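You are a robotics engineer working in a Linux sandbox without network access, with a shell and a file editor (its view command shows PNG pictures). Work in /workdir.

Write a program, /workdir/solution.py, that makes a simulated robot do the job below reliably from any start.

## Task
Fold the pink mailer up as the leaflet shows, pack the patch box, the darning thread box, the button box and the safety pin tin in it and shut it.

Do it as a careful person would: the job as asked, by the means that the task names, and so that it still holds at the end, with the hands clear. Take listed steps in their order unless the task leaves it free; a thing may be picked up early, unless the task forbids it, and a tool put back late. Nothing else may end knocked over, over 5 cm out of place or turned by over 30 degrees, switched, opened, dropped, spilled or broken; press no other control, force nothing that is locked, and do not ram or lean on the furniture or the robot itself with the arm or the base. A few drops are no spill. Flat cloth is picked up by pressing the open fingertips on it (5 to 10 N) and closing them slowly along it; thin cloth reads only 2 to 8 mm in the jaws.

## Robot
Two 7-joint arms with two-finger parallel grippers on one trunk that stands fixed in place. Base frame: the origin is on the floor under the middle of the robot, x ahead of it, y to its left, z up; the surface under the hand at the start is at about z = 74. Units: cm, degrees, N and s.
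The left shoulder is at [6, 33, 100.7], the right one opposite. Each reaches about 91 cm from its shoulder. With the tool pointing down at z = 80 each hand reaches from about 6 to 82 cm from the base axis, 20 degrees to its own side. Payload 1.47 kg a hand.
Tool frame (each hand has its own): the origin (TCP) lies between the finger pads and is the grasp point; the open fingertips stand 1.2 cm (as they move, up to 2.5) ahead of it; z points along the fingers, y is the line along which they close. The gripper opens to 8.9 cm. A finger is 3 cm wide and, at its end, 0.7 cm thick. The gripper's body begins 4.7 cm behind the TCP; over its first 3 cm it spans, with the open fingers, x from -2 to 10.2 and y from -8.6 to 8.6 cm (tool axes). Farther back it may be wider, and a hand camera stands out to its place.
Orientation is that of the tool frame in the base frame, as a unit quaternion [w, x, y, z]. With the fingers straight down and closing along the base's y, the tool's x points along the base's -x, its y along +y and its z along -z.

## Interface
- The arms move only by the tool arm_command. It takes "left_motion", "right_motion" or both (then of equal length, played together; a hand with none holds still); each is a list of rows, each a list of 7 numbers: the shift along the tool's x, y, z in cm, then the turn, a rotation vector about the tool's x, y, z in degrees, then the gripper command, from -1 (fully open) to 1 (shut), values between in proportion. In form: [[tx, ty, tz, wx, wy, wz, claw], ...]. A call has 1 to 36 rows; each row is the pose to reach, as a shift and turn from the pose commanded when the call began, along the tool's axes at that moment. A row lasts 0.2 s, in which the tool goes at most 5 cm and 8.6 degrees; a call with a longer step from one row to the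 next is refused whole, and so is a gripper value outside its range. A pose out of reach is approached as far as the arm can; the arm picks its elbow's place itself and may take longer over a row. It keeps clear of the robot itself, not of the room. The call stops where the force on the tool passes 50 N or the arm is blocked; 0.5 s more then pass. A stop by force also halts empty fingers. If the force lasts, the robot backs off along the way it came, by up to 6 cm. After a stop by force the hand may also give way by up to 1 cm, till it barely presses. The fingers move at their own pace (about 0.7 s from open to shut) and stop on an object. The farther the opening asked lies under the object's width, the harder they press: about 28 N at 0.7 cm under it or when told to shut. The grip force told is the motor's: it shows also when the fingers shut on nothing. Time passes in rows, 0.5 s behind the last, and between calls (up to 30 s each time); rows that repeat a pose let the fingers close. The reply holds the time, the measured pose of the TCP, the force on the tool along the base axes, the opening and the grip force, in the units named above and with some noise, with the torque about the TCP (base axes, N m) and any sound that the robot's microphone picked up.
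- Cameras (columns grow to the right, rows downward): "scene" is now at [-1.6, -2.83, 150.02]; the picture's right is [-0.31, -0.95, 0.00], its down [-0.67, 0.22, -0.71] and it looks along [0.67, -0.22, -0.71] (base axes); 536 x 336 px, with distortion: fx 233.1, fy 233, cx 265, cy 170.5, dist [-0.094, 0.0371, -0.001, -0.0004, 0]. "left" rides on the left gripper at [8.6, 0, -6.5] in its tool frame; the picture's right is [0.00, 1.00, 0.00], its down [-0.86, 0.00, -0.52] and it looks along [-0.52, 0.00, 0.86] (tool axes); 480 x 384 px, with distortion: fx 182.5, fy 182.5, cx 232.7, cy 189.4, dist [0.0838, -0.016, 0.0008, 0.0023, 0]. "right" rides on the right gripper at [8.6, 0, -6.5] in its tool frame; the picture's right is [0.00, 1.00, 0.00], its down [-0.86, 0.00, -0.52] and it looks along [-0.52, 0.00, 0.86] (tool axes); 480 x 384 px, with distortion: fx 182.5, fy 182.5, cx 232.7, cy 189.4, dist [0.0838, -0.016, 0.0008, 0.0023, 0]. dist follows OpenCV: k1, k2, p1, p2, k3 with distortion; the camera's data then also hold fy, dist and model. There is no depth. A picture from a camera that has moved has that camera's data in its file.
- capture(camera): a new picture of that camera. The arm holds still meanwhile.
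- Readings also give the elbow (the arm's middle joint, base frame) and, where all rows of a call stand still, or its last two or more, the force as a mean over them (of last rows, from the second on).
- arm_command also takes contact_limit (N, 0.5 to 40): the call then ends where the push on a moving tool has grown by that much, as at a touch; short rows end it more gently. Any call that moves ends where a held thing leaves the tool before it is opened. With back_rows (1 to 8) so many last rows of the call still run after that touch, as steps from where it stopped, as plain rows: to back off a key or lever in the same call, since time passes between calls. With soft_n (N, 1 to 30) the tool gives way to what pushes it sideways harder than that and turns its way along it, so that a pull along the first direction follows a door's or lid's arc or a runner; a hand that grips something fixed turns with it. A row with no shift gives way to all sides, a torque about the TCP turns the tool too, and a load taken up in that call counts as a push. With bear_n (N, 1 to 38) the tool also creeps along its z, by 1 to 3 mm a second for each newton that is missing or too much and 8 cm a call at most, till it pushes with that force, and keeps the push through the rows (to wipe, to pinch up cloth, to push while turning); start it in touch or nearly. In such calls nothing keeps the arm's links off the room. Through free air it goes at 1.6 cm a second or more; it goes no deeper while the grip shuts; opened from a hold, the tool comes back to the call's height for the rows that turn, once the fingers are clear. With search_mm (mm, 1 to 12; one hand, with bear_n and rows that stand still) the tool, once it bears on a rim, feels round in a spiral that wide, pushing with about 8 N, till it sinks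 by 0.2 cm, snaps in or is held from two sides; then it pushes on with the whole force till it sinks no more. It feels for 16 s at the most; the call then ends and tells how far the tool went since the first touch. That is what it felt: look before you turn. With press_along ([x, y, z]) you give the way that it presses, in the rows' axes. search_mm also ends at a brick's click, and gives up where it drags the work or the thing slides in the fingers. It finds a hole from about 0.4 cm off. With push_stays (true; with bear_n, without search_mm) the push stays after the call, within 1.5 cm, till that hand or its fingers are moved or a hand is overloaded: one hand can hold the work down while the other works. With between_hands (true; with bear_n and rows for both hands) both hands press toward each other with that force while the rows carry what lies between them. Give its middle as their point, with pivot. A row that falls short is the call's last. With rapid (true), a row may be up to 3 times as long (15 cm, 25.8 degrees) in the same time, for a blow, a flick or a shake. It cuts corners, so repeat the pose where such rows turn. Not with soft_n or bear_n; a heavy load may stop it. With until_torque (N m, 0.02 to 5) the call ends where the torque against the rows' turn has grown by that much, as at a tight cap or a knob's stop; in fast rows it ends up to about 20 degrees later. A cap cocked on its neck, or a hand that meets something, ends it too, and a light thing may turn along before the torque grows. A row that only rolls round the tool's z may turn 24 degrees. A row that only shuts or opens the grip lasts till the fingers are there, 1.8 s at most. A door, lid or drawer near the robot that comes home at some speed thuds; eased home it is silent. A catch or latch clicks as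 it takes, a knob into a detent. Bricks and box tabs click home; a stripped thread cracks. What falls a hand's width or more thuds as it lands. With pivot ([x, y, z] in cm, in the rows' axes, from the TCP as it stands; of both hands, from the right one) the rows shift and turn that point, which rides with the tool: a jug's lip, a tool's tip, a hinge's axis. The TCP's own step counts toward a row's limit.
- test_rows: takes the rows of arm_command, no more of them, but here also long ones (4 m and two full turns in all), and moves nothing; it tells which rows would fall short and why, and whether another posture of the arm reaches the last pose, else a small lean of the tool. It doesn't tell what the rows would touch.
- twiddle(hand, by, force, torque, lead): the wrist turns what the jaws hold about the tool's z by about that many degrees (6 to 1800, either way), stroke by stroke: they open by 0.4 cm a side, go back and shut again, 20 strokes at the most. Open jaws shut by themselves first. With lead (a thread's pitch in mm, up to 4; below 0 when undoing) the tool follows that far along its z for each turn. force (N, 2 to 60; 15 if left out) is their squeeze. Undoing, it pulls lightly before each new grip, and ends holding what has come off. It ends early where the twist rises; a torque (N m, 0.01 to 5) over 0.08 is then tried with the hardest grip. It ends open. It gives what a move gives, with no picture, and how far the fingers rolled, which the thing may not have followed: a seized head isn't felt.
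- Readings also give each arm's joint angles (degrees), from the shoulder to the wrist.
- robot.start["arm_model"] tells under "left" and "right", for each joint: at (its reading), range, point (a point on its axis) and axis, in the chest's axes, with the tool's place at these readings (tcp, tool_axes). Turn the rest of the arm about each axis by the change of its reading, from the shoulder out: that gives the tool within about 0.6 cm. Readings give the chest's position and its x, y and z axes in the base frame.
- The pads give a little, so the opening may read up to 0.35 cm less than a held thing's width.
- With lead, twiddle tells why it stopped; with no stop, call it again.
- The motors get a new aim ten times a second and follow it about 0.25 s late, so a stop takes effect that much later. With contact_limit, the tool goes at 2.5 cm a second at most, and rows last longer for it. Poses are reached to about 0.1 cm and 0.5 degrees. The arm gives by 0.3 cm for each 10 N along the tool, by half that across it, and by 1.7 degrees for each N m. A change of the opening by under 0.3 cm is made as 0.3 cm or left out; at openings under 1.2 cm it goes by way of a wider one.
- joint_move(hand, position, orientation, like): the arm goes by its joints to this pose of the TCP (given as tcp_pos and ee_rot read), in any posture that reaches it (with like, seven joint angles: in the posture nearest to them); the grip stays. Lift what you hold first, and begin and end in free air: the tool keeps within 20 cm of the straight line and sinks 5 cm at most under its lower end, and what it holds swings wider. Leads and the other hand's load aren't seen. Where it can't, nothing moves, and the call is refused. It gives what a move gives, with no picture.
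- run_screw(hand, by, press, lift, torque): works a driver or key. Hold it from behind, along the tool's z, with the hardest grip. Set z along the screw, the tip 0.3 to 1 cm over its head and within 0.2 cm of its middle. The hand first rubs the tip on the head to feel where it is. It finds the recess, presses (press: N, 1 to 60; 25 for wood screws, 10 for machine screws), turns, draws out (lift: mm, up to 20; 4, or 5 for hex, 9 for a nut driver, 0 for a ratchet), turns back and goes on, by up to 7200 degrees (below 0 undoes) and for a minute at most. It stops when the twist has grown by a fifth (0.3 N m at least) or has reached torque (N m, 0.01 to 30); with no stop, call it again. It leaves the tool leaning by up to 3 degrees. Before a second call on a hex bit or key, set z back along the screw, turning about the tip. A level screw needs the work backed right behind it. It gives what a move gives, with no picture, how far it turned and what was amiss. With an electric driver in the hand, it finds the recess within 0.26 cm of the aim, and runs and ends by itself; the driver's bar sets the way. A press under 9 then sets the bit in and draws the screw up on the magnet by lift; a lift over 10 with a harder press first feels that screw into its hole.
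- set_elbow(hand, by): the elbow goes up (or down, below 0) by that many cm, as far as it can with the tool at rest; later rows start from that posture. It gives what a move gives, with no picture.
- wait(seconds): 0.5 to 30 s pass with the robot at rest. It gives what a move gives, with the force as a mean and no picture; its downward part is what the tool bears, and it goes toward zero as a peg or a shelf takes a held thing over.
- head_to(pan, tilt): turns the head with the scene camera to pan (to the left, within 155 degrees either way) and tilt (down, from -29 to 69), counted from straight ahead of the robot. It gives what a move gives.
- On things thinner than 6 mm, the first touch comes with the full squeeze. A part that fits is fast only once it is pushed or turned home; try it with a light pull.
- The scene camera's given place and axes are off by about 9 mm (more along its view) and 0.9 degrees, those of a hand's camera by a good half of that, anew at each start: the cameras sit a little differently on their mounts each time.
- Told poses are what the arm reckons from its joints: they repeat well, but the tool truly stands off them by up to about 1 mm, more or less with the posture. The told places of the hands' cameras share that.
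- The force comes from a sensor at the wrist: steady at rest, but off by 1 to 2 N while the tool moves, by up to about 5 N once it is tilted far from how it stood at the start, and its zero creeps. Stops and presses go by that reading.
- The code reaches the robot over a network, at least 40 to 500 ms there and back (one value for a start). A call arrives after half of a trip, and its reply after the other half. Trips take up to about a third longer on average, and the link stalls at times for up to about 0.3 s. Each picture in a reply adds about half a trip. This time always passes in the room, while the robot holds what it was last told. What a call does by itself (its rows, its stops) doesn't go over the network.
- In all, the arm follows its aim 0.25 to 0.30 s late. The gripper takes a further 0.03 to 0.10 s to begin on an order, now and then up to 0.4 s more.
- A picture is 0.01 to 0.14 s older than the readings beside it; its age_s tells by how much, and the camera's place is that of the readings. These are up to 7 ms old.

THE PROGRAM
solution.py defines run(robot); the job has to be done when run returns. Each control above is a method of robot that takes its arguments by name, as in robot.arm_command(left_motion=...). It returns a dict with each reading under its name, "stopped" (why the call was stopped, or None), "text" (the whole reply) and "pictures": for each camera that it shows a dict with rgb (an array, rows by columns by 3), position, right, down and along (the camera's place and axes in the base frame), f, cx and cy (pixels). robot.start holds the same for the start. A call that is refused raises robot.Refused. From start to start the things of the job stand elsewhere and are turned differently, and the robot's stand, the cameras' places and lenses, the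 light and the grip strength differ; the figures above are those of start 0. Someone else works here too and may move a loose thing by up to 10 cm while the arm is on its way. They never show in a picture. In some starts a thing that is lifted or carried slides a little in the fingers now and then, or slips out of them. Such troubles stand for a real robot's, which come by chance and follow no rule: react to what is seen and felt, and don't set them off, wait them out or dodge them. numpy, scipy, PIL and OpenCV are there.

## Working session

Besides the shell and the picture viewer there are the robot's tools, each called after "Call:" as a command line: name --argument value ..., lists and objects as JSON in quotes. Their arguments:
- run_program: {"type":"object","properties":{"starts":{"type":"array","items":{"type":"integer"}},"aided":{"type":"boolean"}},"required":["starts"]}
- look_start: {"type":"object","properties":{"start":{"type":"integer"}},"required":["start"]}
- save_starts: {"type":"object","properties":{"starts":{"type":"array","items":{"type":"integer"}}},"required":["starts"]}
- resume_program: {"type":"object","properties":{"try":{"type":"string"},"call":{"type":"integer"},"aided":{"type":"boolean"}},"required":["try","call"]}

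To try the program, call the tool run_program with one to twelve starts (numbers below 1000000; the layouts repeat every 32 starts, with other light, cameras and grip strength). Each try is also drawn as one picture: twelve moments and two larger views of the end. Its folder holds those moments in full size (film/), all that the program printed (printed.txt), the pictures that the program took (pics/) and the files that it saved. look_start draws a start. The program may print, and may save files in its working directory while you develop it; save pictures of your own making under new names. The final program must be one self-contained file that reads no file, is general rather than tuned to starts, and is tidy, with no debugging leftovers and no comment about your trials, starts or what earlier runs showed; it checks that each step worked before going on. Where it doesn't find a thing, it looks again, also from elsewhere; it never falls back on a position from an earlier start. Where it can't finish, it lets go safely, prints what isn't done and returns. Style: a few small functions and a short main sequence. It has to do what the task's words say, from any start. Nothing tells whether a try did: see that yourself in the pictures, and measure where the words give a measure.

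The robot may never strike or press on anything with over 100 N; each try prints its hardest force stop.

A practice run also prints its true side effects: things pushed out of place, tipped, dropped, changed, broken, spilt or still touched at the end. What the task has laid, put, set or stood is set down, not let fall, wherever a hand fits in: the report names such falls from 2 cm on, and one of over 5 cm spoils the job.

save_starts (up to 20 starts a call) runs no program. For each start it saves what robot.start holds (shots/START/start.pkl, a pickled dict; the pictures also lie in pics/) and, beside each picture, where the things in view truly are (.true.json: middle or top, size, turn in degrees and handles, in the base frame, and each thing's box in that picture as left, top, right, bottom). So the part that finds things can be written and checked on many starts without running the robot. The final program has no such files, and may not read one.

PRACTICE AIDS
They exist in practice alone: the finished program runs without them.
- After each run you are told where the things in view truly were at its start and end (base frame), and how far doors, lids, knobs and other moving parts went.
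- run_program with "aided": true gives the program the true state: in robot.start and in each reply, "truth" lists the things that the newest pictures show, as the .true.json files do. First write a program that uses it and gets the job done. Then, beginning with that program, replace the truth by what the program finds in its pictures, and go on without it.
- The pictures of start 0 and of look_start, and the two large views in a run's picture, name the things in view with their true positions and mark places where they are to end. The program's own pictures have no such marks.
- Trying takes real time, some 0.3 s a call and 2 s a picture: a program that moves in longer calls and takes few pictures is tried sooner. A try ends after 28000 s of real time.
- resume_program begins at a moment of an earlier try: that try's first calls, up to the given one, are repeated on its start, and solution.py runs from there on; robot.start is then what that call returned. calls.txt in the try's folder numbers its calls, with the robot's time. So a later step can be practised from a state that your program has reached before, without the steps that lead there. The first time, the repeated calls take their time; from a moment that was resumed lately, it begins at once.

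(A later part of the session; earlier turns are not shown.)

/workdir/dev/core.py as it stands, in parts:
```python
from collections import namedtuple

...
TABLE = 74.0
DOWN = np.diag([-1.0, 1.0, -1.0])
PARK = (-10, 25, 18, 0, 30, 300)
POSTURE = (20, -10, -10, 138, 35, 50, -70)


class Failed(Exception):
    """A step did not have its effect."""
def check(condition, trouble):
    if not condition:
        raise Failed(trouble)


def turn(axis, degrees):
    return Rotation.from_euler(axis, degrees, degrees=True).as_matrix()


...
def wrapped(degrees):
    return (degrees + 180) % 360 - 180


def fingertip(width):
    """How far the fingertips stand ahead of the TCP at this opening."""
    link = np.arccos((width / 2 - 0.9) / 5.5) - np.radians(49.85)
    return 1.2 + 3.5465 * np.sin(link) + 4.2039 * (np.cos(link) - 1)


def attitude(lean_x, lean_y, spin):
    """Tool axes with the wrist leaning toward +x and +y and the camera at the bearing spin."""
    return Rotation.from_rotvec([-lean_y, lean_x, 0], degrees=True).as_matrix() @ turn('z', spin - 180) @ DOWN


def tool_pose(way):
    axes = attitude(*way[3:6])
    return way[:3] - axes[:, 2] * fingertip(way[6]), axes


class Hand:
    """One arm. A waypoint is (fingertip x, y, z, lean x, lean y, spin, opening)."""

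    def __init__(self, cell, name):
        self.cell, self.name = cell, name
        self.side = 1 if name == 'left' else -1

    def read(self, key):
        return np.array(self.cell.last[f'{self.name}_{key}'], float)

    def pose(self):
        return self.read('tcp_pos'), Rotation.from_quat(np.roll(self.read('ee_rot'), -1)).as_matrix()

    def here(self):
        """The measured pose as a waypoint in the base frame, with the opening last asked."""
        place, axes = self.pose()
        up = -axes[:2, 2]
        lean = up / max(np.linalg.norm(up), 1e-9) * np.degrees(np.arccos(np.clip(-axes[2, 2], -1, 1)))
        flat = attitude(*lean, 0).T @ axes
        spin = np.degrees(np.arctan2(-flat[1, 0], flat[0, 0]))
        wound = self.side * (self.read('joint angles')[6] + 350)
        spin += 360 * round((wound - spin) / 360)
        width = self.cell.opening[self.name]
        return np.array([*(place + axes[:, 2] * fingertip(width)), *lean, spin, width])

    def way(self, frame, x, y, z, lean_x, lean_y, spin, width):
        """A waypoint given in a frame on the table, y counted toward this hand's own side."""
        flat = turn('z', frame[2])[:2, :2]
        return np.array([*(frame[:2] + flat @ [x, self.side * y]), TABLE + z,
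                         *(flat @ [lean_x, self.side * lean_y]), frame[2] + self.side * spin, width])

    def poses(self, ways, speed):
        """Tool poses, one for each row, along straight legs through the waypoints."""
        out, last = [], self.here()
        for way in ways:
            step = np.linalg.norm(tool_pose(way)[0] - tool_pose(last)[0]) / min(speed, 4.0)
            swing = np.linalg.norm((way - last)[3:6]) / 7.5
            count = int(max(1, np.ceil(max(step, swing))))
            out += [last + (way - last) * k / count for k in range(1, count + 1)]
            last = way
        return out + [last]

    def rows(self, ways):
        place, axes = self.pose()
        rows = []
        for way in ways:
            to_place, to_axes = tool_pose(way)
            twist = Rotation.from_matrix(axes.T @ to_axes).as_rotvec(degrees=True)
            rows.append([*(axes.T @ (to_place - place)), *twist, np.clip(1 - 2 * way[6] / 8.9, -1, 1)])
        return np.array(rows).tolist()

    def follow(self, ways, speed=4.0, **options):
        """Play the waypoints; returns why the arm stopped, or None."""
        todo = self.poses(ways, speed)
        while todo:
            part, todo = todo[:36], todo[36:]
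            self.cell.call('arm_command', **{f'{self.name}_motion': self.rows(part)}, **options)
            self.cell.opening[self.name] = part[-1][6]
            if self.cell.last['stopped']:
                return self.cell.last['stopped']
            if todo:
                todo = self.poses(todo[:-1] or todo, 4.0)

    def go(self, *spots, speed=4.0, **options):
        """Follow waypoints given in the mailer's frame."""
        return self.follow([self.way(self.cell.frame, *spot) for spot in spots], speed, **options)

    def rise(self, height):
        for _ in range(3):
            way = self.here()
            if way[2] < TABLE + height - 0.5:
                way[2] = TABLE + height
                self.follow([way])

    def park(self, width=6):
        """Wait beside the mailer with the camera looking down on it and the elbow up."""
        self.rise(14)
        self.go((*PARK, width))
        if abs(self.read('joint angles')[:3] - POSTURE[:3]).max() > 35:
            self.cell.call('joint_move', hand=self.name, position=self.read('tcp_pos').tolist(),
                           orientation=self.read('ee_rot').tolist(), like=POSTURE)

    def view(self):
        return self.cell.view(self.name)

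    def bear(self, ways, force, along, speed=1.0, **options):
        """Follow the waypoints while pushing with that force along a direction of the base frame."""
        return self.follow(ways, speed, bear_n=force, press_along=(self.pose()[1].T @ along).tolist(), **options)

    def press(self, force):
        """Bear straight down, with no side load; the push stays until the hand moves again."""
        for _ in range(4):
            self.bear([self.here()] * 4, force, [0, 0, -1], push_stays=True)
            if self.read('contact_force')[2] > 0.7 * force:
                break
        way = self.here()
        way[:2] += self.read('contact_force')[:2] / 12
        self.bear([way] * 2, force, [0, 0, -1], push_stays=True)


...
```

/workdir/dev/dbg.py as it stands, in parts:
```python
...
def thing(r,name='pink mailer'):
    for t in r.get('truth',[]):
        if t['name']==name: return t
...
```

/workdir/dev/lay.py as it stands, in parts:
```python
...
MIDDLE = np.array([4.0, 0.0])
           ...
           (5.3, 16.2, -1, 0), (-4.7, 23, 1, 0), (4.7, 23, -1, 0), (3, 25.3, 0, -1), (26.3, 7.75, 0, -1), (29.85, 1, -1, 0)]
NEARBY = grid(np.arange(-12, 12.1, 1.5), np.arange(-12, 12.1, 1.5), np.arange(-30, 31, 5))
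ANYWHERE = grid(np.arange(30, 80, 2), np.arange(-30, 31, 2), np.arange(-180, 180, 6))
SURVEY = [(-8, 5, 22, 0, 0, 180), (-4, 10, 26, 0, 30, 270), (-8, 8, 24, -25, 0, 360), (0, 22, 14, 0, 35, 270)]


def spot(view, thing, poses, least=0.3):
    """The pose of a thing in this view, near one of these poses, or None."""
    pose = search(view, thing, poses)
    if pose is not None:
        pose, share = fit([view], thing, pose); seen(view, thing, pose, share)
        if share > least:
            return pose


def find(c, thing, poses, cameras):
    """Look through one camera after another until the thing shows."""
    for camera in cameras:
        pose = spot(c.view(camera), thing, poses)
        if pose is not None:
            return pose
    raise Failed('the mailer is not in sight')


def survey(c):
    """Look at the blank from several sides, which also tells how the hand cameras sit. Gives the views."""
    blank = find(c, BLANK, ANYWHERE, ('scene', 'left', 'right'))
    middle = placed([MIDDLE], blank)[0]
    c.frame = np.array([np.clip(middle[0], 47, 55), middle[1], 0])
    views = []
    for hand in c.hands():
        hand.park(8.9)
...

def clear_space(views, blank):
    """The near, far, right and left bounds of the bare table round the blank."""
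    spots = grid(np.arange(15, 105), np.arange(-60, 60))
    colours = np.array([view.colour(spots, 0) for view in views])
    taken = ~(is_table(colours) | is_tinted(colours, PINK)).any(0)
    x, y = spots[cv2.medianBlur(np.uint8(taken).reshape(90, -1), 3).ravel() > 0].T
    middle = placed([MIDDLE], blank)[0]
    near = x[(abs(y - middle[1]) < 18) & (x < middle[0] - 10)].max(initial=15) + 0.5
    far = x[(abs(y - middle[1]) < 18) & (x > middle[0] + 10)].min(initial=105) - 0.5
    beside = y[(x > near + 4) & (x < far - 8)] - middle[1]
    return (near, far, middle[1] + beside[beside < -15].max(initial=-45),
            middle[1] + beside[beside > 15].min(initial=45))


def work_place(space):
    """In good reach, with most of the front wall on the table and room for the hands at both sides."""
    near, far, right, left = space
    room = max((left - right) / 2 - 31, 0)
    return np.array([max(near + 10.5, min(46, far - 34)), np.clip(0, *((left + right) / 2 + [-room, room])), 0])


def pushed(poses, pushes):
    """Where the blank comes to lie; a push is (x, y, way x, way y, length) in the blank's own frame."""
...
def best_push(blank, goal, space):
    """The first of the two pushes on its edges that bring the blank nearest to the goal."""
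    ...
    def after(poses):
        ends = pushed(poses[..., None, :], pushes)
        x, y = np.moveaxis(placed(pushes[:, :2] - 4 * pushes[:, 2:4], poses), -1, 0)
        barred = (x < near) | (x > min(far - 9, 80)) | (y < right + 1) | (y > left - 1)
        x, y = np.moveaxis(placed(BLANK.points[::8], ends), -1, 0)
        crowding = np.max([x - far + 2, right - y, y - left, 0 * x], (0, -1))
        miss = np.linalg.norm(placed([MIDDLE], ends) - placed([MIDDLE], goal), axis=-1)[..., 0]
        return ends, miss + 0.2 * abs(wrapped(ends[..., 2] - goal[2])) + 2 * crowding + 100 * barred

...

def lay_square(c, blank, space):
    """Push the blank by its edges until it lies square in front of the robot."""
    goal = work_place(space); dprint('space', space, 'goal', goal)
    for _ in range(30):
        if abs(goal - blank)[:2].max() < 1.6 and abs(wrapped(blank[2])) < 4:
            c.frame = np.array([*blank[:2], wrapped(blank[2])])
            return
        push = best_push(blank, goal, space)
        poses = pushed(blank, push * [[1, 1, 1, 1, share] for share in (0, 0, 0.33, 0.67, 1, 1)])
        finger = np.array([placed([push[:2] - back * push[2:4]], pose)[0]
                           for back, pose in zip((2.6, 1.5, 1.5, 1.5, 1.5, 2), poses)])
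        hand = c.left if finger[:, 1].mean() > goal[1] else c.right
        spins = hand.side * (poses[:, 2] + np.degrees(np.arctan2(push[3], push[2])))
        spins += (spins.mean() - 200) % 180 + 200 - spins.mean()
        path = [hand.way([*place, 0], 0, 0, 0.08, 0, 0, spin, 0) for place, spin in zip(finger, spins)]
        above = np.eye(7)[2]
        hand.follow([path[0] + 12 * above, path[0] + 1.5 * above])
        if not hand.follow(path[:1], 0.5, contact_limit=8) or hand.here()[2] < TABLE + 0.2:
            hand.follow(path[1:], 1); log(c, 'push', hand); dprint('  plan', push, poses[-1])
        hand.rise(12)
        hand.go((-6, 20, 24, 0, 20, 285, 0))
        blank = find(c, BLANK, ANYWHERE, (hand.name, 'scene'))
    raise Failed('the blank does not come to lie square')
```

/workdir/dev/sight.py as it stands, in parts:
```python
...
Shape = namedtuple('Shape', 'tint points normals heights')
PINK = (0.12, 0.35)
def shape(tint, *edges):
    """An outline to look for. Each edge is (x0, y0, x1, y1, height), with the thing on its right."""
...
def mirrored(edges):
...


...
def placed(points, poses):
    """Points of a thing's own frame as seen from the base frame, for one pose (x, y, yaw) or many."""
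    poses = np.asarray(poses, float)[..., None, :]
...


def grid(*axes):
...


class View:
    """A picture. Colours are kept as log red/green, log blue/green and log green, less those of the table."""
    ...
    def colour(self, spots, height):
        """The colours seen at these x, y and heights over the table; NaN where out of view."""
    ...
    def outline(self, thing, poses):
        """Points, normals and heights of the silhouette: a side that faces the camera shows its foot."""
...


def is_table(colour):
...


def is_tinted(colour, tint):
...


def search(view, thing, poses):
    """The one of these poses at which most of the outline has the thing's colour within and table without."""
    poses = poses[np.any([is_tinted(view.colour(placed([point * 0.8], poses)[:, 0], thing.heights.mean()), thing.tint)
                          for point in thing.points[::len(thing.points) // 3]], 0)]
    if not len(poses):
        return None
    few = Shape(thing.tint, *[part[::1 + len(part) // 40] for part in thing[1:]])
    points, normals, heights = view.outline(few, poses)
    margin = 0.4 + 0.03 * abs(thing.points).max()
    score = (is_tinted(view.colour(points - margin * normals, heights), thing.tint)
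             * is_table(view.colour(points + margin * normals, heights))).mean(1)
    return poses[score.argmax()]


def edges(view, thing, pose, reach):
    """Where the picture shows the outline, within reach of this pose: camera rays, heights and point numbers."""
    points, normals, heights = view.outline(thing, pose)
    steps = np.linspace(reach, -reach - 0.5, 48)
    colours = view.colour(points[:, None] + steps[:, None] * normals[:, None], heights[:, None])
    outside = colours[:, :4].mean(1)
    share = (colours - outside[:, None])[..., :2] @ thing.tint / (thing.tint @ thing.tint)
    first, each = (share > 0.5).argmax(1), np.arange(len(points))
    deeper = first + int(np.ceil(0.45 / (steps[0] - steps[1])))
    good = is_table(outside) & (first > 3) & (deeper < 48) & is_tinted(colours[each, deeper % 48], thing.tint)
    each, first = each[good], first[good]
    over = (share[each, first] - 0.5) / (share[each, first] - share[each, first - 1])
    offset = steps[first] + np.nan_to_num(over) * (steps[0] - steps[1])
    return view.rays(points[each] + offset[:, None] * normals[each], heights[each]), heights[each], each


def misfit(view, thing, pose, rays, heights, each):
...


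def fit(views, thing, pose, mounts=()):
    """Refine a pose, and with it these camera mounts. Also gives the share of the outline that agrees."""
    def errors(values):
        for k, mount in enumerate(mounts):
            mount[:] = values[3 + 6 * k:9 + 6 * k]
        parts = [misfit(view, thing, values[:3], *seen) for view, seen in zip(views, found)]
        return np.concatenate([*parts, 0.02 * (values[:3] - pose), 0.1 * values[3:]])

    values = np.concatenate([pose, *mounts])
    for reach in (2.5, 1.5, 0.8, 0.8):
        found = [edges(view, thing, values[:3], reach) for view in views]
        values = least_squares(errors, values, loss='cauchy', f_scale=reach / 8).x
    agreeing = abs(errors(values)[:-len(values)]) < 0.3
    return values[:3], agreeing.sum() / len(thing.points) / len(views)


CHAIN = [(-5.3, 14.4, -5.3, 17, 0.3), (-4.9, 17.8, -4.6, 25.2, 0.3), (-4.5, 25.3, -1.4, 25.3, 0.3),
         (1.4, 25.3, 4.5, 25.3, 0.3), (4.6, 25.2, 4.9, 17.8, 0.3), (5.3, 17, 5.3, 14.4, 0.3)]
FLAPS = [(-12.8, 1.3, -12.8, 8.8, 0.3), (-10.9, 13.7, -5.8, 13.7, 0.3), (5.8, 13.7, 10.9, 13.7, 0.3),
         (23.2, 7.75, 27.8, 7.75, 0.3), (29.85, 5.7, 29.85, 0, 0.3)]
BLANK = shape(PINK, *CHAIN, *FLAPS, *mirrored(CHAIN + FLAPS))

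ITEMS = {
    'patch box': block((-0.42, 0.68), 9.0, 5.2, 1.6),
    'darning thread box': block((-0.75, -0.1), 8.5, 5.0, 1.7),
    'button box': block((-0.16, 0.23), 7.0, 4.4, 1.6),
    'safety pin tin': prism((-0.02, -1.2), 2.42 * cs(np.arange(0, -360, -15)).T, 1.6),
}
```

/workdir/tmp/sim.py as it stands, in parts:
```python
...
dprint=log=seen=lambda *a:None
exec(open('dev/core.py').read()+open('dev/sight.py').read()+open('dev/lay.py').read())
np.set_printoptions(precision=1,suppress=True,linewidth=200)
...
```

```bash
cd /workdir && mkdir -p old && cp dev/core.py dev/sight.py dev/lay.py dev/steps.py dev/dbg.py old/ && python3 - <<'E'
import re
s=open('dev/core.py').read()
s=s.replace('from collections import namedtuple','import re\nfrom collections import namedtuple')
s=s.replace("""PARK = (-10, 25, 18, 0, 30, 300)
POSTURE = (20, -10, -10, 138, 35, 50, -70)
""","""UP = np.eye(7)[2]
POSTURE = (0, -10, 0, 130, 20, 65, -80)
""")
i=s.index('class Hand:')
s=s[:i]+'''class Hand:
    """One arm. A waypoint is (fingertip x, y, z, lean x, lean y, spin, opening)."""

    def __init__(self, cell, name):
        self.cell, self.name = cell, name
        self.side = 1 if name == 'left' else -1
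        self.opening = float(self.read('width'))

    def read(self, key):
        return np.array(self.cell.last[f'{self.name}_{key}'], float)

    def pose(self):
        return self.read('tcp_pos'), Rotation.from_quat(np.roll(self.read('ee_rot'), -1)).as_matrix()

    def here(self):
        """The measured pose as a waypoint in the base frame, with the opening last asked."""
        place, axes = self.pose()
        up = -axes[:2, 2]
        lean = up / max(np.linalg.norm(up), 1e-9) * np.degrees(np.arccos(np.clip(-axes[2, 2], -1, 1)))
        flat = attitude(*lean, 0).T @ axes
        spin = np.degrees(np.arctan2(-flat[1, 0], flat[0, 0]))
        wound = self.side * (self.read('joint angles')[6] + 350)
        spin += 360 * round((wound - spin) / 360)
        return np.array([*(place + axes[:, 2] * fingertip(self.opening)), *lean, spin, self.opening])

    def height(self):
        return self.here()[2] - TABLE

    def way(self, frame, x, y, z, lean_x, lean_y, spin, width):
        """A waypoint given in a frame on the table, with y and spin counted toward this hand's own side."""
        flat = turn('z', frame[2])[:2, :2]
        return np.array([*(frame[:2] + flat @ [x, self.side * y]), TABLE + z,
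                         *(flat @ [lean_x, self.side * lean_y]), frame[2] + self.side * spin, width])

    def steps(self, ways, speed):
        """Waypoints one row apart, along straight legs from here through these."""
        out, last = [], self.here()
        for way in ways:
            shift = np.linalg.norm(tool_pose(way)[0] - tool_pose(last)[0]) / speed
            count = int(max(1, np.ceil(max(shift, np.linalg.norm((way - last)[3:6]) / 7.5))))
            out += [last + (way - last) * k / count for k in range(1, count + 1)]
            last = way
        return out

    def rows(self, ways):
        place, axes = self.pose()
        rows = []
        for way in ways:
            to_place, to_axes = tool_pose(way)
            twist = Rotation.from_matrix(axes.T @ to_axes).as_rotvec(degrees=True)
            rows.append([*(axes.T @ (to_place - place)), *twist, np.clip(1 - 2 * way[6] / 8.9, -1, 1)])
        return np.array(rows).tolist()

    def follow(self, ways, speed=4.0, **options):
        """Play the waypoints at that many cm a row; tells whether a touch ended the move."""
        todo = self.steps(ways, speed)
        while todo:
            part = (todo + todo[-1:])[:36]
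            reply = self.cell.call('arm_command', **{f'{self.name}_motion': self.rows(part)}, **options)
            stop, row = reply['stopped'] or '', re.search(r'stopped in row (\\d+)', reply['text'])
            done = int(row[1]) if row else len(part)
            self.opening = part[:done][-1][6]
            if 'as was asked' in stop:
                return True
            check(not stop or 'left the tool' in stop, f'the {self.name} hand was stopped: {stop}')
            todo = self.steps(todo[done:], 4.0)
        check(options or np.linalg.norm((self.here() - ways[-1])[:3]) < 2.5, f'the {self.name} hand fell short')
        return False

    def go(self, *spots, speed=4.0, **options):
        """Follow waypoints given in the mailer's frame."""
        return self.follow([self.way(self.cell.frame, *spot) for spot in spots], speed, **options)

    def bear(self, ways, force, along=(0, 0, -1), **options):
        """Follow the waypoints while pushing with that force along a direction of the base frame."""
        self.follow(ways, 1.0, bear_n=force, press_along=(self.pose()[1].T @ along).tolist(), **options)

    def press(self, force):
        """Bear straight down and ease off any side load; the push stays until the hand moves again."""
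        self.bear([self.here()] * 4, force, push_stays=True)
        for _ in range(6):
            way = self.here()
            way[:2] += self.read('contact_force')[:2] / 12
            self.bear([way] * 4, force, push_stays=True)
            if self.read('contact_force')[2] > 0.6 * force:
                return
        raise Failed(f'the {self.name} hand finds nothing to bear on')

    def open(self, width, lift=0.1):
        """Open the fingers where they are."""
        way = self.here() + lift * UP
        way[:3] += self.pose()[1][:, 2] * (fingertip(width) - fingertip(self.opening))
        way[6] = width
        self.follow([way] * 3)

    def rise(self, height):
        if self.height() < height - 1:
            self.follow([self.here() + (height - self.height()) * UP])

    def raise_elbow(self):
        """Bring the elbow back over the shoulder, where it keeps off the room's walls."""
        if abs(self.read('joint angles')[[0, 2]]).max() > 30:
            self.cell.call('joint_move', hand=self.name, position=self.read('tcp_pos').tolist(),
                           orientation=self.read('ee_rot').tolist(), like=POSTURE)

    def park(self, height=19):
        """Wait beside the mailer with the camera looking down on it."""
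        way = self.way(self.cell.frame, -1, 25, height, 0, 35, 270, 6)
        if abs(self.here() - way).max() > 3:
            self.rise(14)
            self.follow([way])
            self.raise_elbow()

    def view(self):
        return self.cell.view(self.name)


class Cell:
    """The robot, and what is known of the mailer: its frame (x, y, yaw) and its present outline."""

    def __init__(self, robot):
        self.robot, self.last = robot, robot.start
        self.hands = self.left, self.right = Hand(self, 'left'), Hand(self, 'right')
        self.left.other, self.right.other = self.right, self.left
        self.mounts = {camera: np.zeros(6) for camera in ('left', 'right', 'scene')}
        self.frame, self.outline = None, BLANK

    def call(self, control, **arguments):
        try:
            self.last = {**self.last, **getattr(self.robot, control)(**arguments)}
        except self.robot.Refused as refusal:
            raise Failed(f'a move was refused: {refusal}') from None
        return self.last

    def wait(self, seconds):
        self.call('wait', seconds=seconds)

    def view(self, camera):
        return View(self.call('capture', camera=camera)['pictures'][camera], self.mounts[camera])
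'''
open('dev/core.py','w').write(s)

s=open('dev/sight.py').read()
i=s.index('def search('); j=s.index('def edges(')
s=s[:i]+'''def search(views, thing, poses):
    """The one of these poses at which most of the outline has the thing's colour within and table without."""
    inner = placed(0.8 * thing.points[::len(thing.points) // 3], poses)
    poses = poses[np.any([is_tinted(view.colour(inner, thing.heights.mean()), thing.tint) for view in views], (0, 2))]
    if not len(poses):
        return None
    few = Shape(thing.tint, *[part[::1 + len(part) // 40] for part in thing[1:]])
    margin = 0.4 + 0.03 * abs(thing.points).max()
    score = 0
    for view in views:
        points, normals, heights = view.outline(few, poses)
        score += (is_tinted(view.colour(points - margin * normals, heights), thing.tint)
                  * is_table(view.colour(points + margin * normals, heights))).mean(1)
    return poses[score.argmax()]


'''+s[j:]
i=s.index('def fit('); j=s.index('CHAIN =')
s=s[:i]+'''def fit(views, thing, pose, mounts=()):
    """Refine a pose, and with it these camera mounts. Also tells which points agree in which view."""
    def errors(values):
        for k, mount in enumerate(mounts):
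            mount[:] = values[3 + 6 * k:9 + 6 * k]
        parts = [misfit(view, thing, values[:3], *seen) for view, seen in zip(views, found)]
        return np.concatenate([*parts, 0.02 * (values[:3] - pose), 0.1 * values[3:]])

    values = np.concatenate([pose, *mounts])
    for reach in (2.5, 1.5, 0.8, 0.8):
        found = [edges(view, thing, values[:3], reach) for view in views]
        values = least_squares(errors, values, loss='cauchy', f_scale=reach / 8).x
    errors(values)
    agreeing = np.zeros((len(views), len(thing.points)), bool)
    for row, view, seen in zip(agreeing, views, found):
        row[seen[2]] = abs(misfit(view, thing, values[:3], *seen)) < 0.3
    return values[:3], agreeing


def spot(views, thing, poses):
    """The pose of a thing in these views, near one of these poses, or None."""
    pose = search(views, thing, poses)
    if pose is not None:
        pose, agreeing = fit(views, thing, pose)
        if agreeing.any(0).mean() > 0.35:
            return np.array([*pose[:2], wrapped(pose[2])])


'''+s[j:]
s=s.replace('''BLANK = shape(PINK, *CHAIN, *FLAPS, *mirrored(CHAIN + FLAPS))
''','''FACE = [(-5.28, -9, -5.28, -1.5, 7.8), (-5.28, 1.5, -5.28, 9, 7.8)]
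FLANK = [(-5.2, 9.47, 5, 9.47, 7.85)]
BLANK = shape(PINK, *CHAIN, *FLAPS, *mirrored(CHAIN + FLAPS))
CHAINS = shape(PINK, *CHAIN, *mirrored(CHAIN))
HALF_BOX = shape(PINK, *FACE, *FLANK, *mirrored(CHAIN))
BOX = shape(PINK, *FACE, *FLANK, *mirrored(FLANK))
''')
s+='''
NEARBY = grid(np.arange(-12, 12.1, 1.5), np.arange(-12, 12.1, 1.5), np.arange(-30, 31, 5))
ANYWHERE = grid(np.arange(30, 80, 2), np.arange(-30, 31, 2), np.arange(-180, 180, 6))


def locate(c, poses):
    """Look at the mailer from both sides, if need be from higher up. Gives its pose and the views."""
    for height in (19, 28):
        for hand in c.hands:
            hand.park(height)
        views = [hand.view() for hand in c.hands]
        pose = spot(views, c.outline, poses)
        if pose is not None:
            return pose, views
    raise Failed('the mailer is not in sight')


def look(c):
    """Take up the mailer's frame anew. Gives the left and the right view."""
    c.frame, views = locate(c, c.frame + NEARBY)
    return views


def pink_at(c, view, xs, ys, height):
    """The share of these points of the mailer's frame at which the view shows card."""
    return is_tinted(view.colour(placed(grid(xs, ys), c.frame), height), PINK).mean()
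'''
open('dev/sight.py','w').write(s)

s=open('dev/lay.py').read()
i=s.index('NEARBY ='); j=s.index('def clear_space')
s=s[:i]+'''SURVEY = [(-8, 5, 22, 0, 0, 180), (-4, 10, 26, 0, 30, 270), (-8, 8, 24, -25, 0, 360), (0, 22, 14, 0, 35, 270)]


def stand_by(c, blank):
    """Set the frame that the hands wait in to where they see this blank well."""
    middle = placed([MIDDLE], blank)[0]
    c.frame = np.array([np.clip(middle[0], 47, 55), np.clip(middle[1], -10, 10), 0])


def survey(c):
    """Look at the blank from several sides, which also tells how the hand cameras sit. Gives pose and views."""
    for hand in c.hands:
        hand.raise_elbow()
    sightings = (spot([c.view(camera)], BLANK, ANYWHERE) for camera in ('scene', 'left', 'right'))
    stand_by(c, next((pose for pose in sightings if pose is not None), np.zeros(3)))
    blank, views = locate(c, ANYWHERE)
    stand_by(c, blank)
    for hand in c.hands:
        for place in SURVEY:
            hand.go((*place, 8.9))
            views.append(hand.view())
        hand.park()
    blank, agreeing = fit(views, BLANK, blank, [c.mounts['left'], c.mounts['right']])
    check(agreeing.mean(1).min() > 0.15, 'the blank moved while it was looked at')
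    return blank, views


'''+s[j:]
s=s.replace('''        barred = (x < near) | (x > min(far - 9, 80)) | (y < right + 1) | (y > left - 1)
''','''        barred = (x < near) | (x > far - 9) | (y < right + 1) | (y > left - 1) | (np.hypot(x - 6, abs(y) - 33) > 69)
''')
i=s.index('def lay_square')
s=s[:i]+'''def push_blank(c, blank, push):
    """Set shut fingers on the table behind an edge and push it along."""
    poses = pushed(blank, push * [[1, 1, 1, 1, share] for share in (0, 0, 0.33, 0.67, 1, 1)])
    finger = np.array([placed([push[:2] - back * push[2:4]], pose)[0]
                       for back, pose in zip((2.6, 1.5, 1.5, 1.5, 1.5, 2), poses)])
    hand = c.left if finger[0, 1] > 0 else c.right
    spins = hand.side * (poses[:, 2] + np.degrees(np.arctan2(push[3], push[2])))
    spins += (spins.mean() - 215) % 180 + 215 - spins.mean()
    path = [hand.way([*place, 0], 0, 0, 0.08, 0, 0, spin, 0) for place, spin in zip(finger, spins)]
    hand.follow([path[0] + 8 * UP, path[0] + 1.5 * UP])
    if not hand.follow(path[:1], 0.5, contact_limit=8) or hand.height() < 0.2:
        hand.follow(path[1:], 1)
    hand.rise(6)
    hand.go((-1, 22, 14, 0, 30, 270, 0))


def lay_square(c):
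    """Push the blank by its edges until it lies square in front of the robot."""
    blank, views = survey(c)
    space = clear_space(views, blank)
    goal = work_place(space)
    for _ in range(25):
        if abs(goal - blank)[:2].max() < 1.6 and abs(wrapped(blank[2])) < 4:
            c.frame = np.array([*blank[:2], wrapped(blank[2])])
            return
        push_blank(c, blank, best_push(blank, goal, space))
        blank, _ = locate(c, ANYWHERE)
        stand_by(c, blank)
    raise Failed('the blank does not come to lie square')
'''
open('dev/lay.py','w').write(s)
E
sed -i 's/^dprint=log=seen.*//' tmp/sim.py; python3 tmp/sim.py | cut -c1-120
```

```text
0 [56.8 -5.   0. ] [ 38.5  95.5 -35.   28. ] [49. -3.  0.] 2 [47.9 -2.1 -0.7] -9 0.02
1 [ 61.7  -2.  145. ] [ 34.5  89.5 -28.   34. ] [46.  3.  0.] 8 [46.1  2.8  1.4] -9 0.02
2 [46.8  0.   0. ] [ 30.5  83.5 -34.   31. ] [46.  0.  0.] 0 [46.8  0.   0. ] -9 0.0
3 [53.9 -9.6  6. ] [ 34.5  86.5 -47.   18. ] [ 46. -13.   0.] 4 [ 46.  -13.3  -2.2] -6.6 0.01
4 [51.7  6.6 10. ] [ 34.5  90.5 -31.   26. ] [46.  -2.5  0. ] 5 [46.1 -2.5  2.4] -7.4 0.02
5 [46.8 -1.  -5. ] [ 29.5  85.5 -30.   27. ] [46.  -1.5  0. ] 1 [46.1 -1.2 -1.4] -9 0.01
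6 [ 51.8 -10.    0. ] [ 33.5  84.5 -38.   16. ] [ 46. -11.   0.] 2 [ 45.5 -10.9   2. ] -6.3 0.01
7 [56.8  2.1  1. ] [ 38.5  92.5 -34.   27. ] [49.  -3.5  0. ] 3 [49.3 -3.9 -2.5] -9 0.01
8 [52.8 -9.2 23. ] [ 33.5  86.5 -37.   26. ] [46. -5.  0.] 3 [45.  -5.1  3.9] -8.9 0.01
9 [51.8 10.   0. ] [ 30.5  89.5 -22.   41. ] [46.  9.  0.] 3 [46.2  8.8  1.6] -9 0.01
10 [ 63.2  -5.9 111. ] [ 38.5  94.5 -28.   34. ] [49.  3.  0.] 8 [49.2  2.8  0. ] -6.2 0.01
11 [51.9 -3.1 -4. ] [ 33.5  92.5 -35.   30. ] [46. -1.  0.] 3 [45.7 -0.2  1. ] -9 0.01
12 [  70.4   -1.2 -177. ] [ 39.5  89.5 -32.   30. ] [50. -1.  0.] 11 [49.  -2.6  0.2] -3.0 0.02
13 [  58.9   -7.7 -133. ] [ 34.5  90.5 -39.   19. ] [ 46. -10.   0.] 7 [ 44.7 -11.3  -3. ] -9 0.01
14 [ 54.1  -8.2 -56. ] [ 27.5  82.5 -39.   19. ] [ 46. -10.   0.] 4 [ 46.  -10.1  -0.2] -4.6 0.01
15 [56.7  1.1 29. ] [ 38.5  93.5 -34.   23. ] [49.  -5.5  0. ] 5 [47.8 -4.2 -3.8] -3.6 0.01
16 [ 50.7 -16.  -47. ] [ 28.5  86.5 -41.   19. ] [ 46. -11.   0.] 3 [ 45.6 -11.8   1.8] -9 0.01
17 [51.8 -5.   0. ] [ 32.5  89.5 -33.   31. ] [46.  0.  0.] 2 [46.5 -0.6  3. ] -9 0.01
18 [ 68.7   1.2 142. ] [ 38.5  94.5 -35.   38. ] [49.  0.  0.] 10 [49.4 -0.5 -2. ] -3.1 0.01
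19 [46.8  5.   0. ] [ 28.5  88.5 -26.   32. ] [46.  3.  0.] 1 [46.7  3.5 -2.7] -9 0.01
20 [46.8  0.   0. ] [ 28.5  84.5 -31.   28. ] [46.  -1.5  0. ] 0 [46.8  0.   0. ] -9 0.0
21 [ 51.8 -10.    0. ] [ 34.5  92.5 -38.   18. ] [ 46. -10.   0.] 3 [ 45.7 -10.3   1.9] -9 0.01
22 [51.8 -5.   0. ] [ 35.5  92.5 -38.   22. ] [46. -8.  0.] 3 [46.1 -7.1  0.2] -9 0.01
23 [56.7  0.3  3. ] [ 37.5  93.5 -28.   27. ] [48.  -0.5  0. ] 3 [48.5 -0.8  1.8] -9 0.01
24 [56.7  3.4 -4. ] [ 38.5  90.5 -25.   34. ] [49.   4.5  0. ] 2 [48.1  4.6 -2.6] -7.4 0.01
25 [51.9 -1.5 -6. ] [ 34.5  86.5 -33.   28. ] [46.  -2.5  0. ] 2 [46.  -2.5  1.3] -8.5 0.01
26 [ 51.8  16.8 -58. ] [ 29.5  87.5 -24.   36. ] [46.  6.  0.] 4 [45.3  5.7 -0.4] -9 0.02
27 [46.8  3.8  0. ] [ 26.5  78.5 -31.   31. ] [44.5  0.   0. ] 2 [44.5 -1.3  1.8] -1.7 0.01
28 [ 62.5  -1.  122. ] [ 31.5  81.5 -27.   39. ] [46.  4.  0.] 8 [46.2  4.7 -0.6] -2.2 0.02
29 [ 54.5  -5.7 -27. ] [ 34.5  90.5 -34.   35. ] [46.  0.  0.] 5 [45.2 -0.2 -2.8] -4.5 0.02
30 [ 51.9  -4.7 -12. ] [ 29.5  80.5 -38.   27. ] [46. -4.  0.] 2 [47.2 -3.8  0.1] -3.1 0.01
31 [41.8 -5.   0. ] [ 23.5  80.5 -36.   29. ] [46. -2.  0.] 2 [46.5 -2.7 -1.8] -4.0 0.01
```

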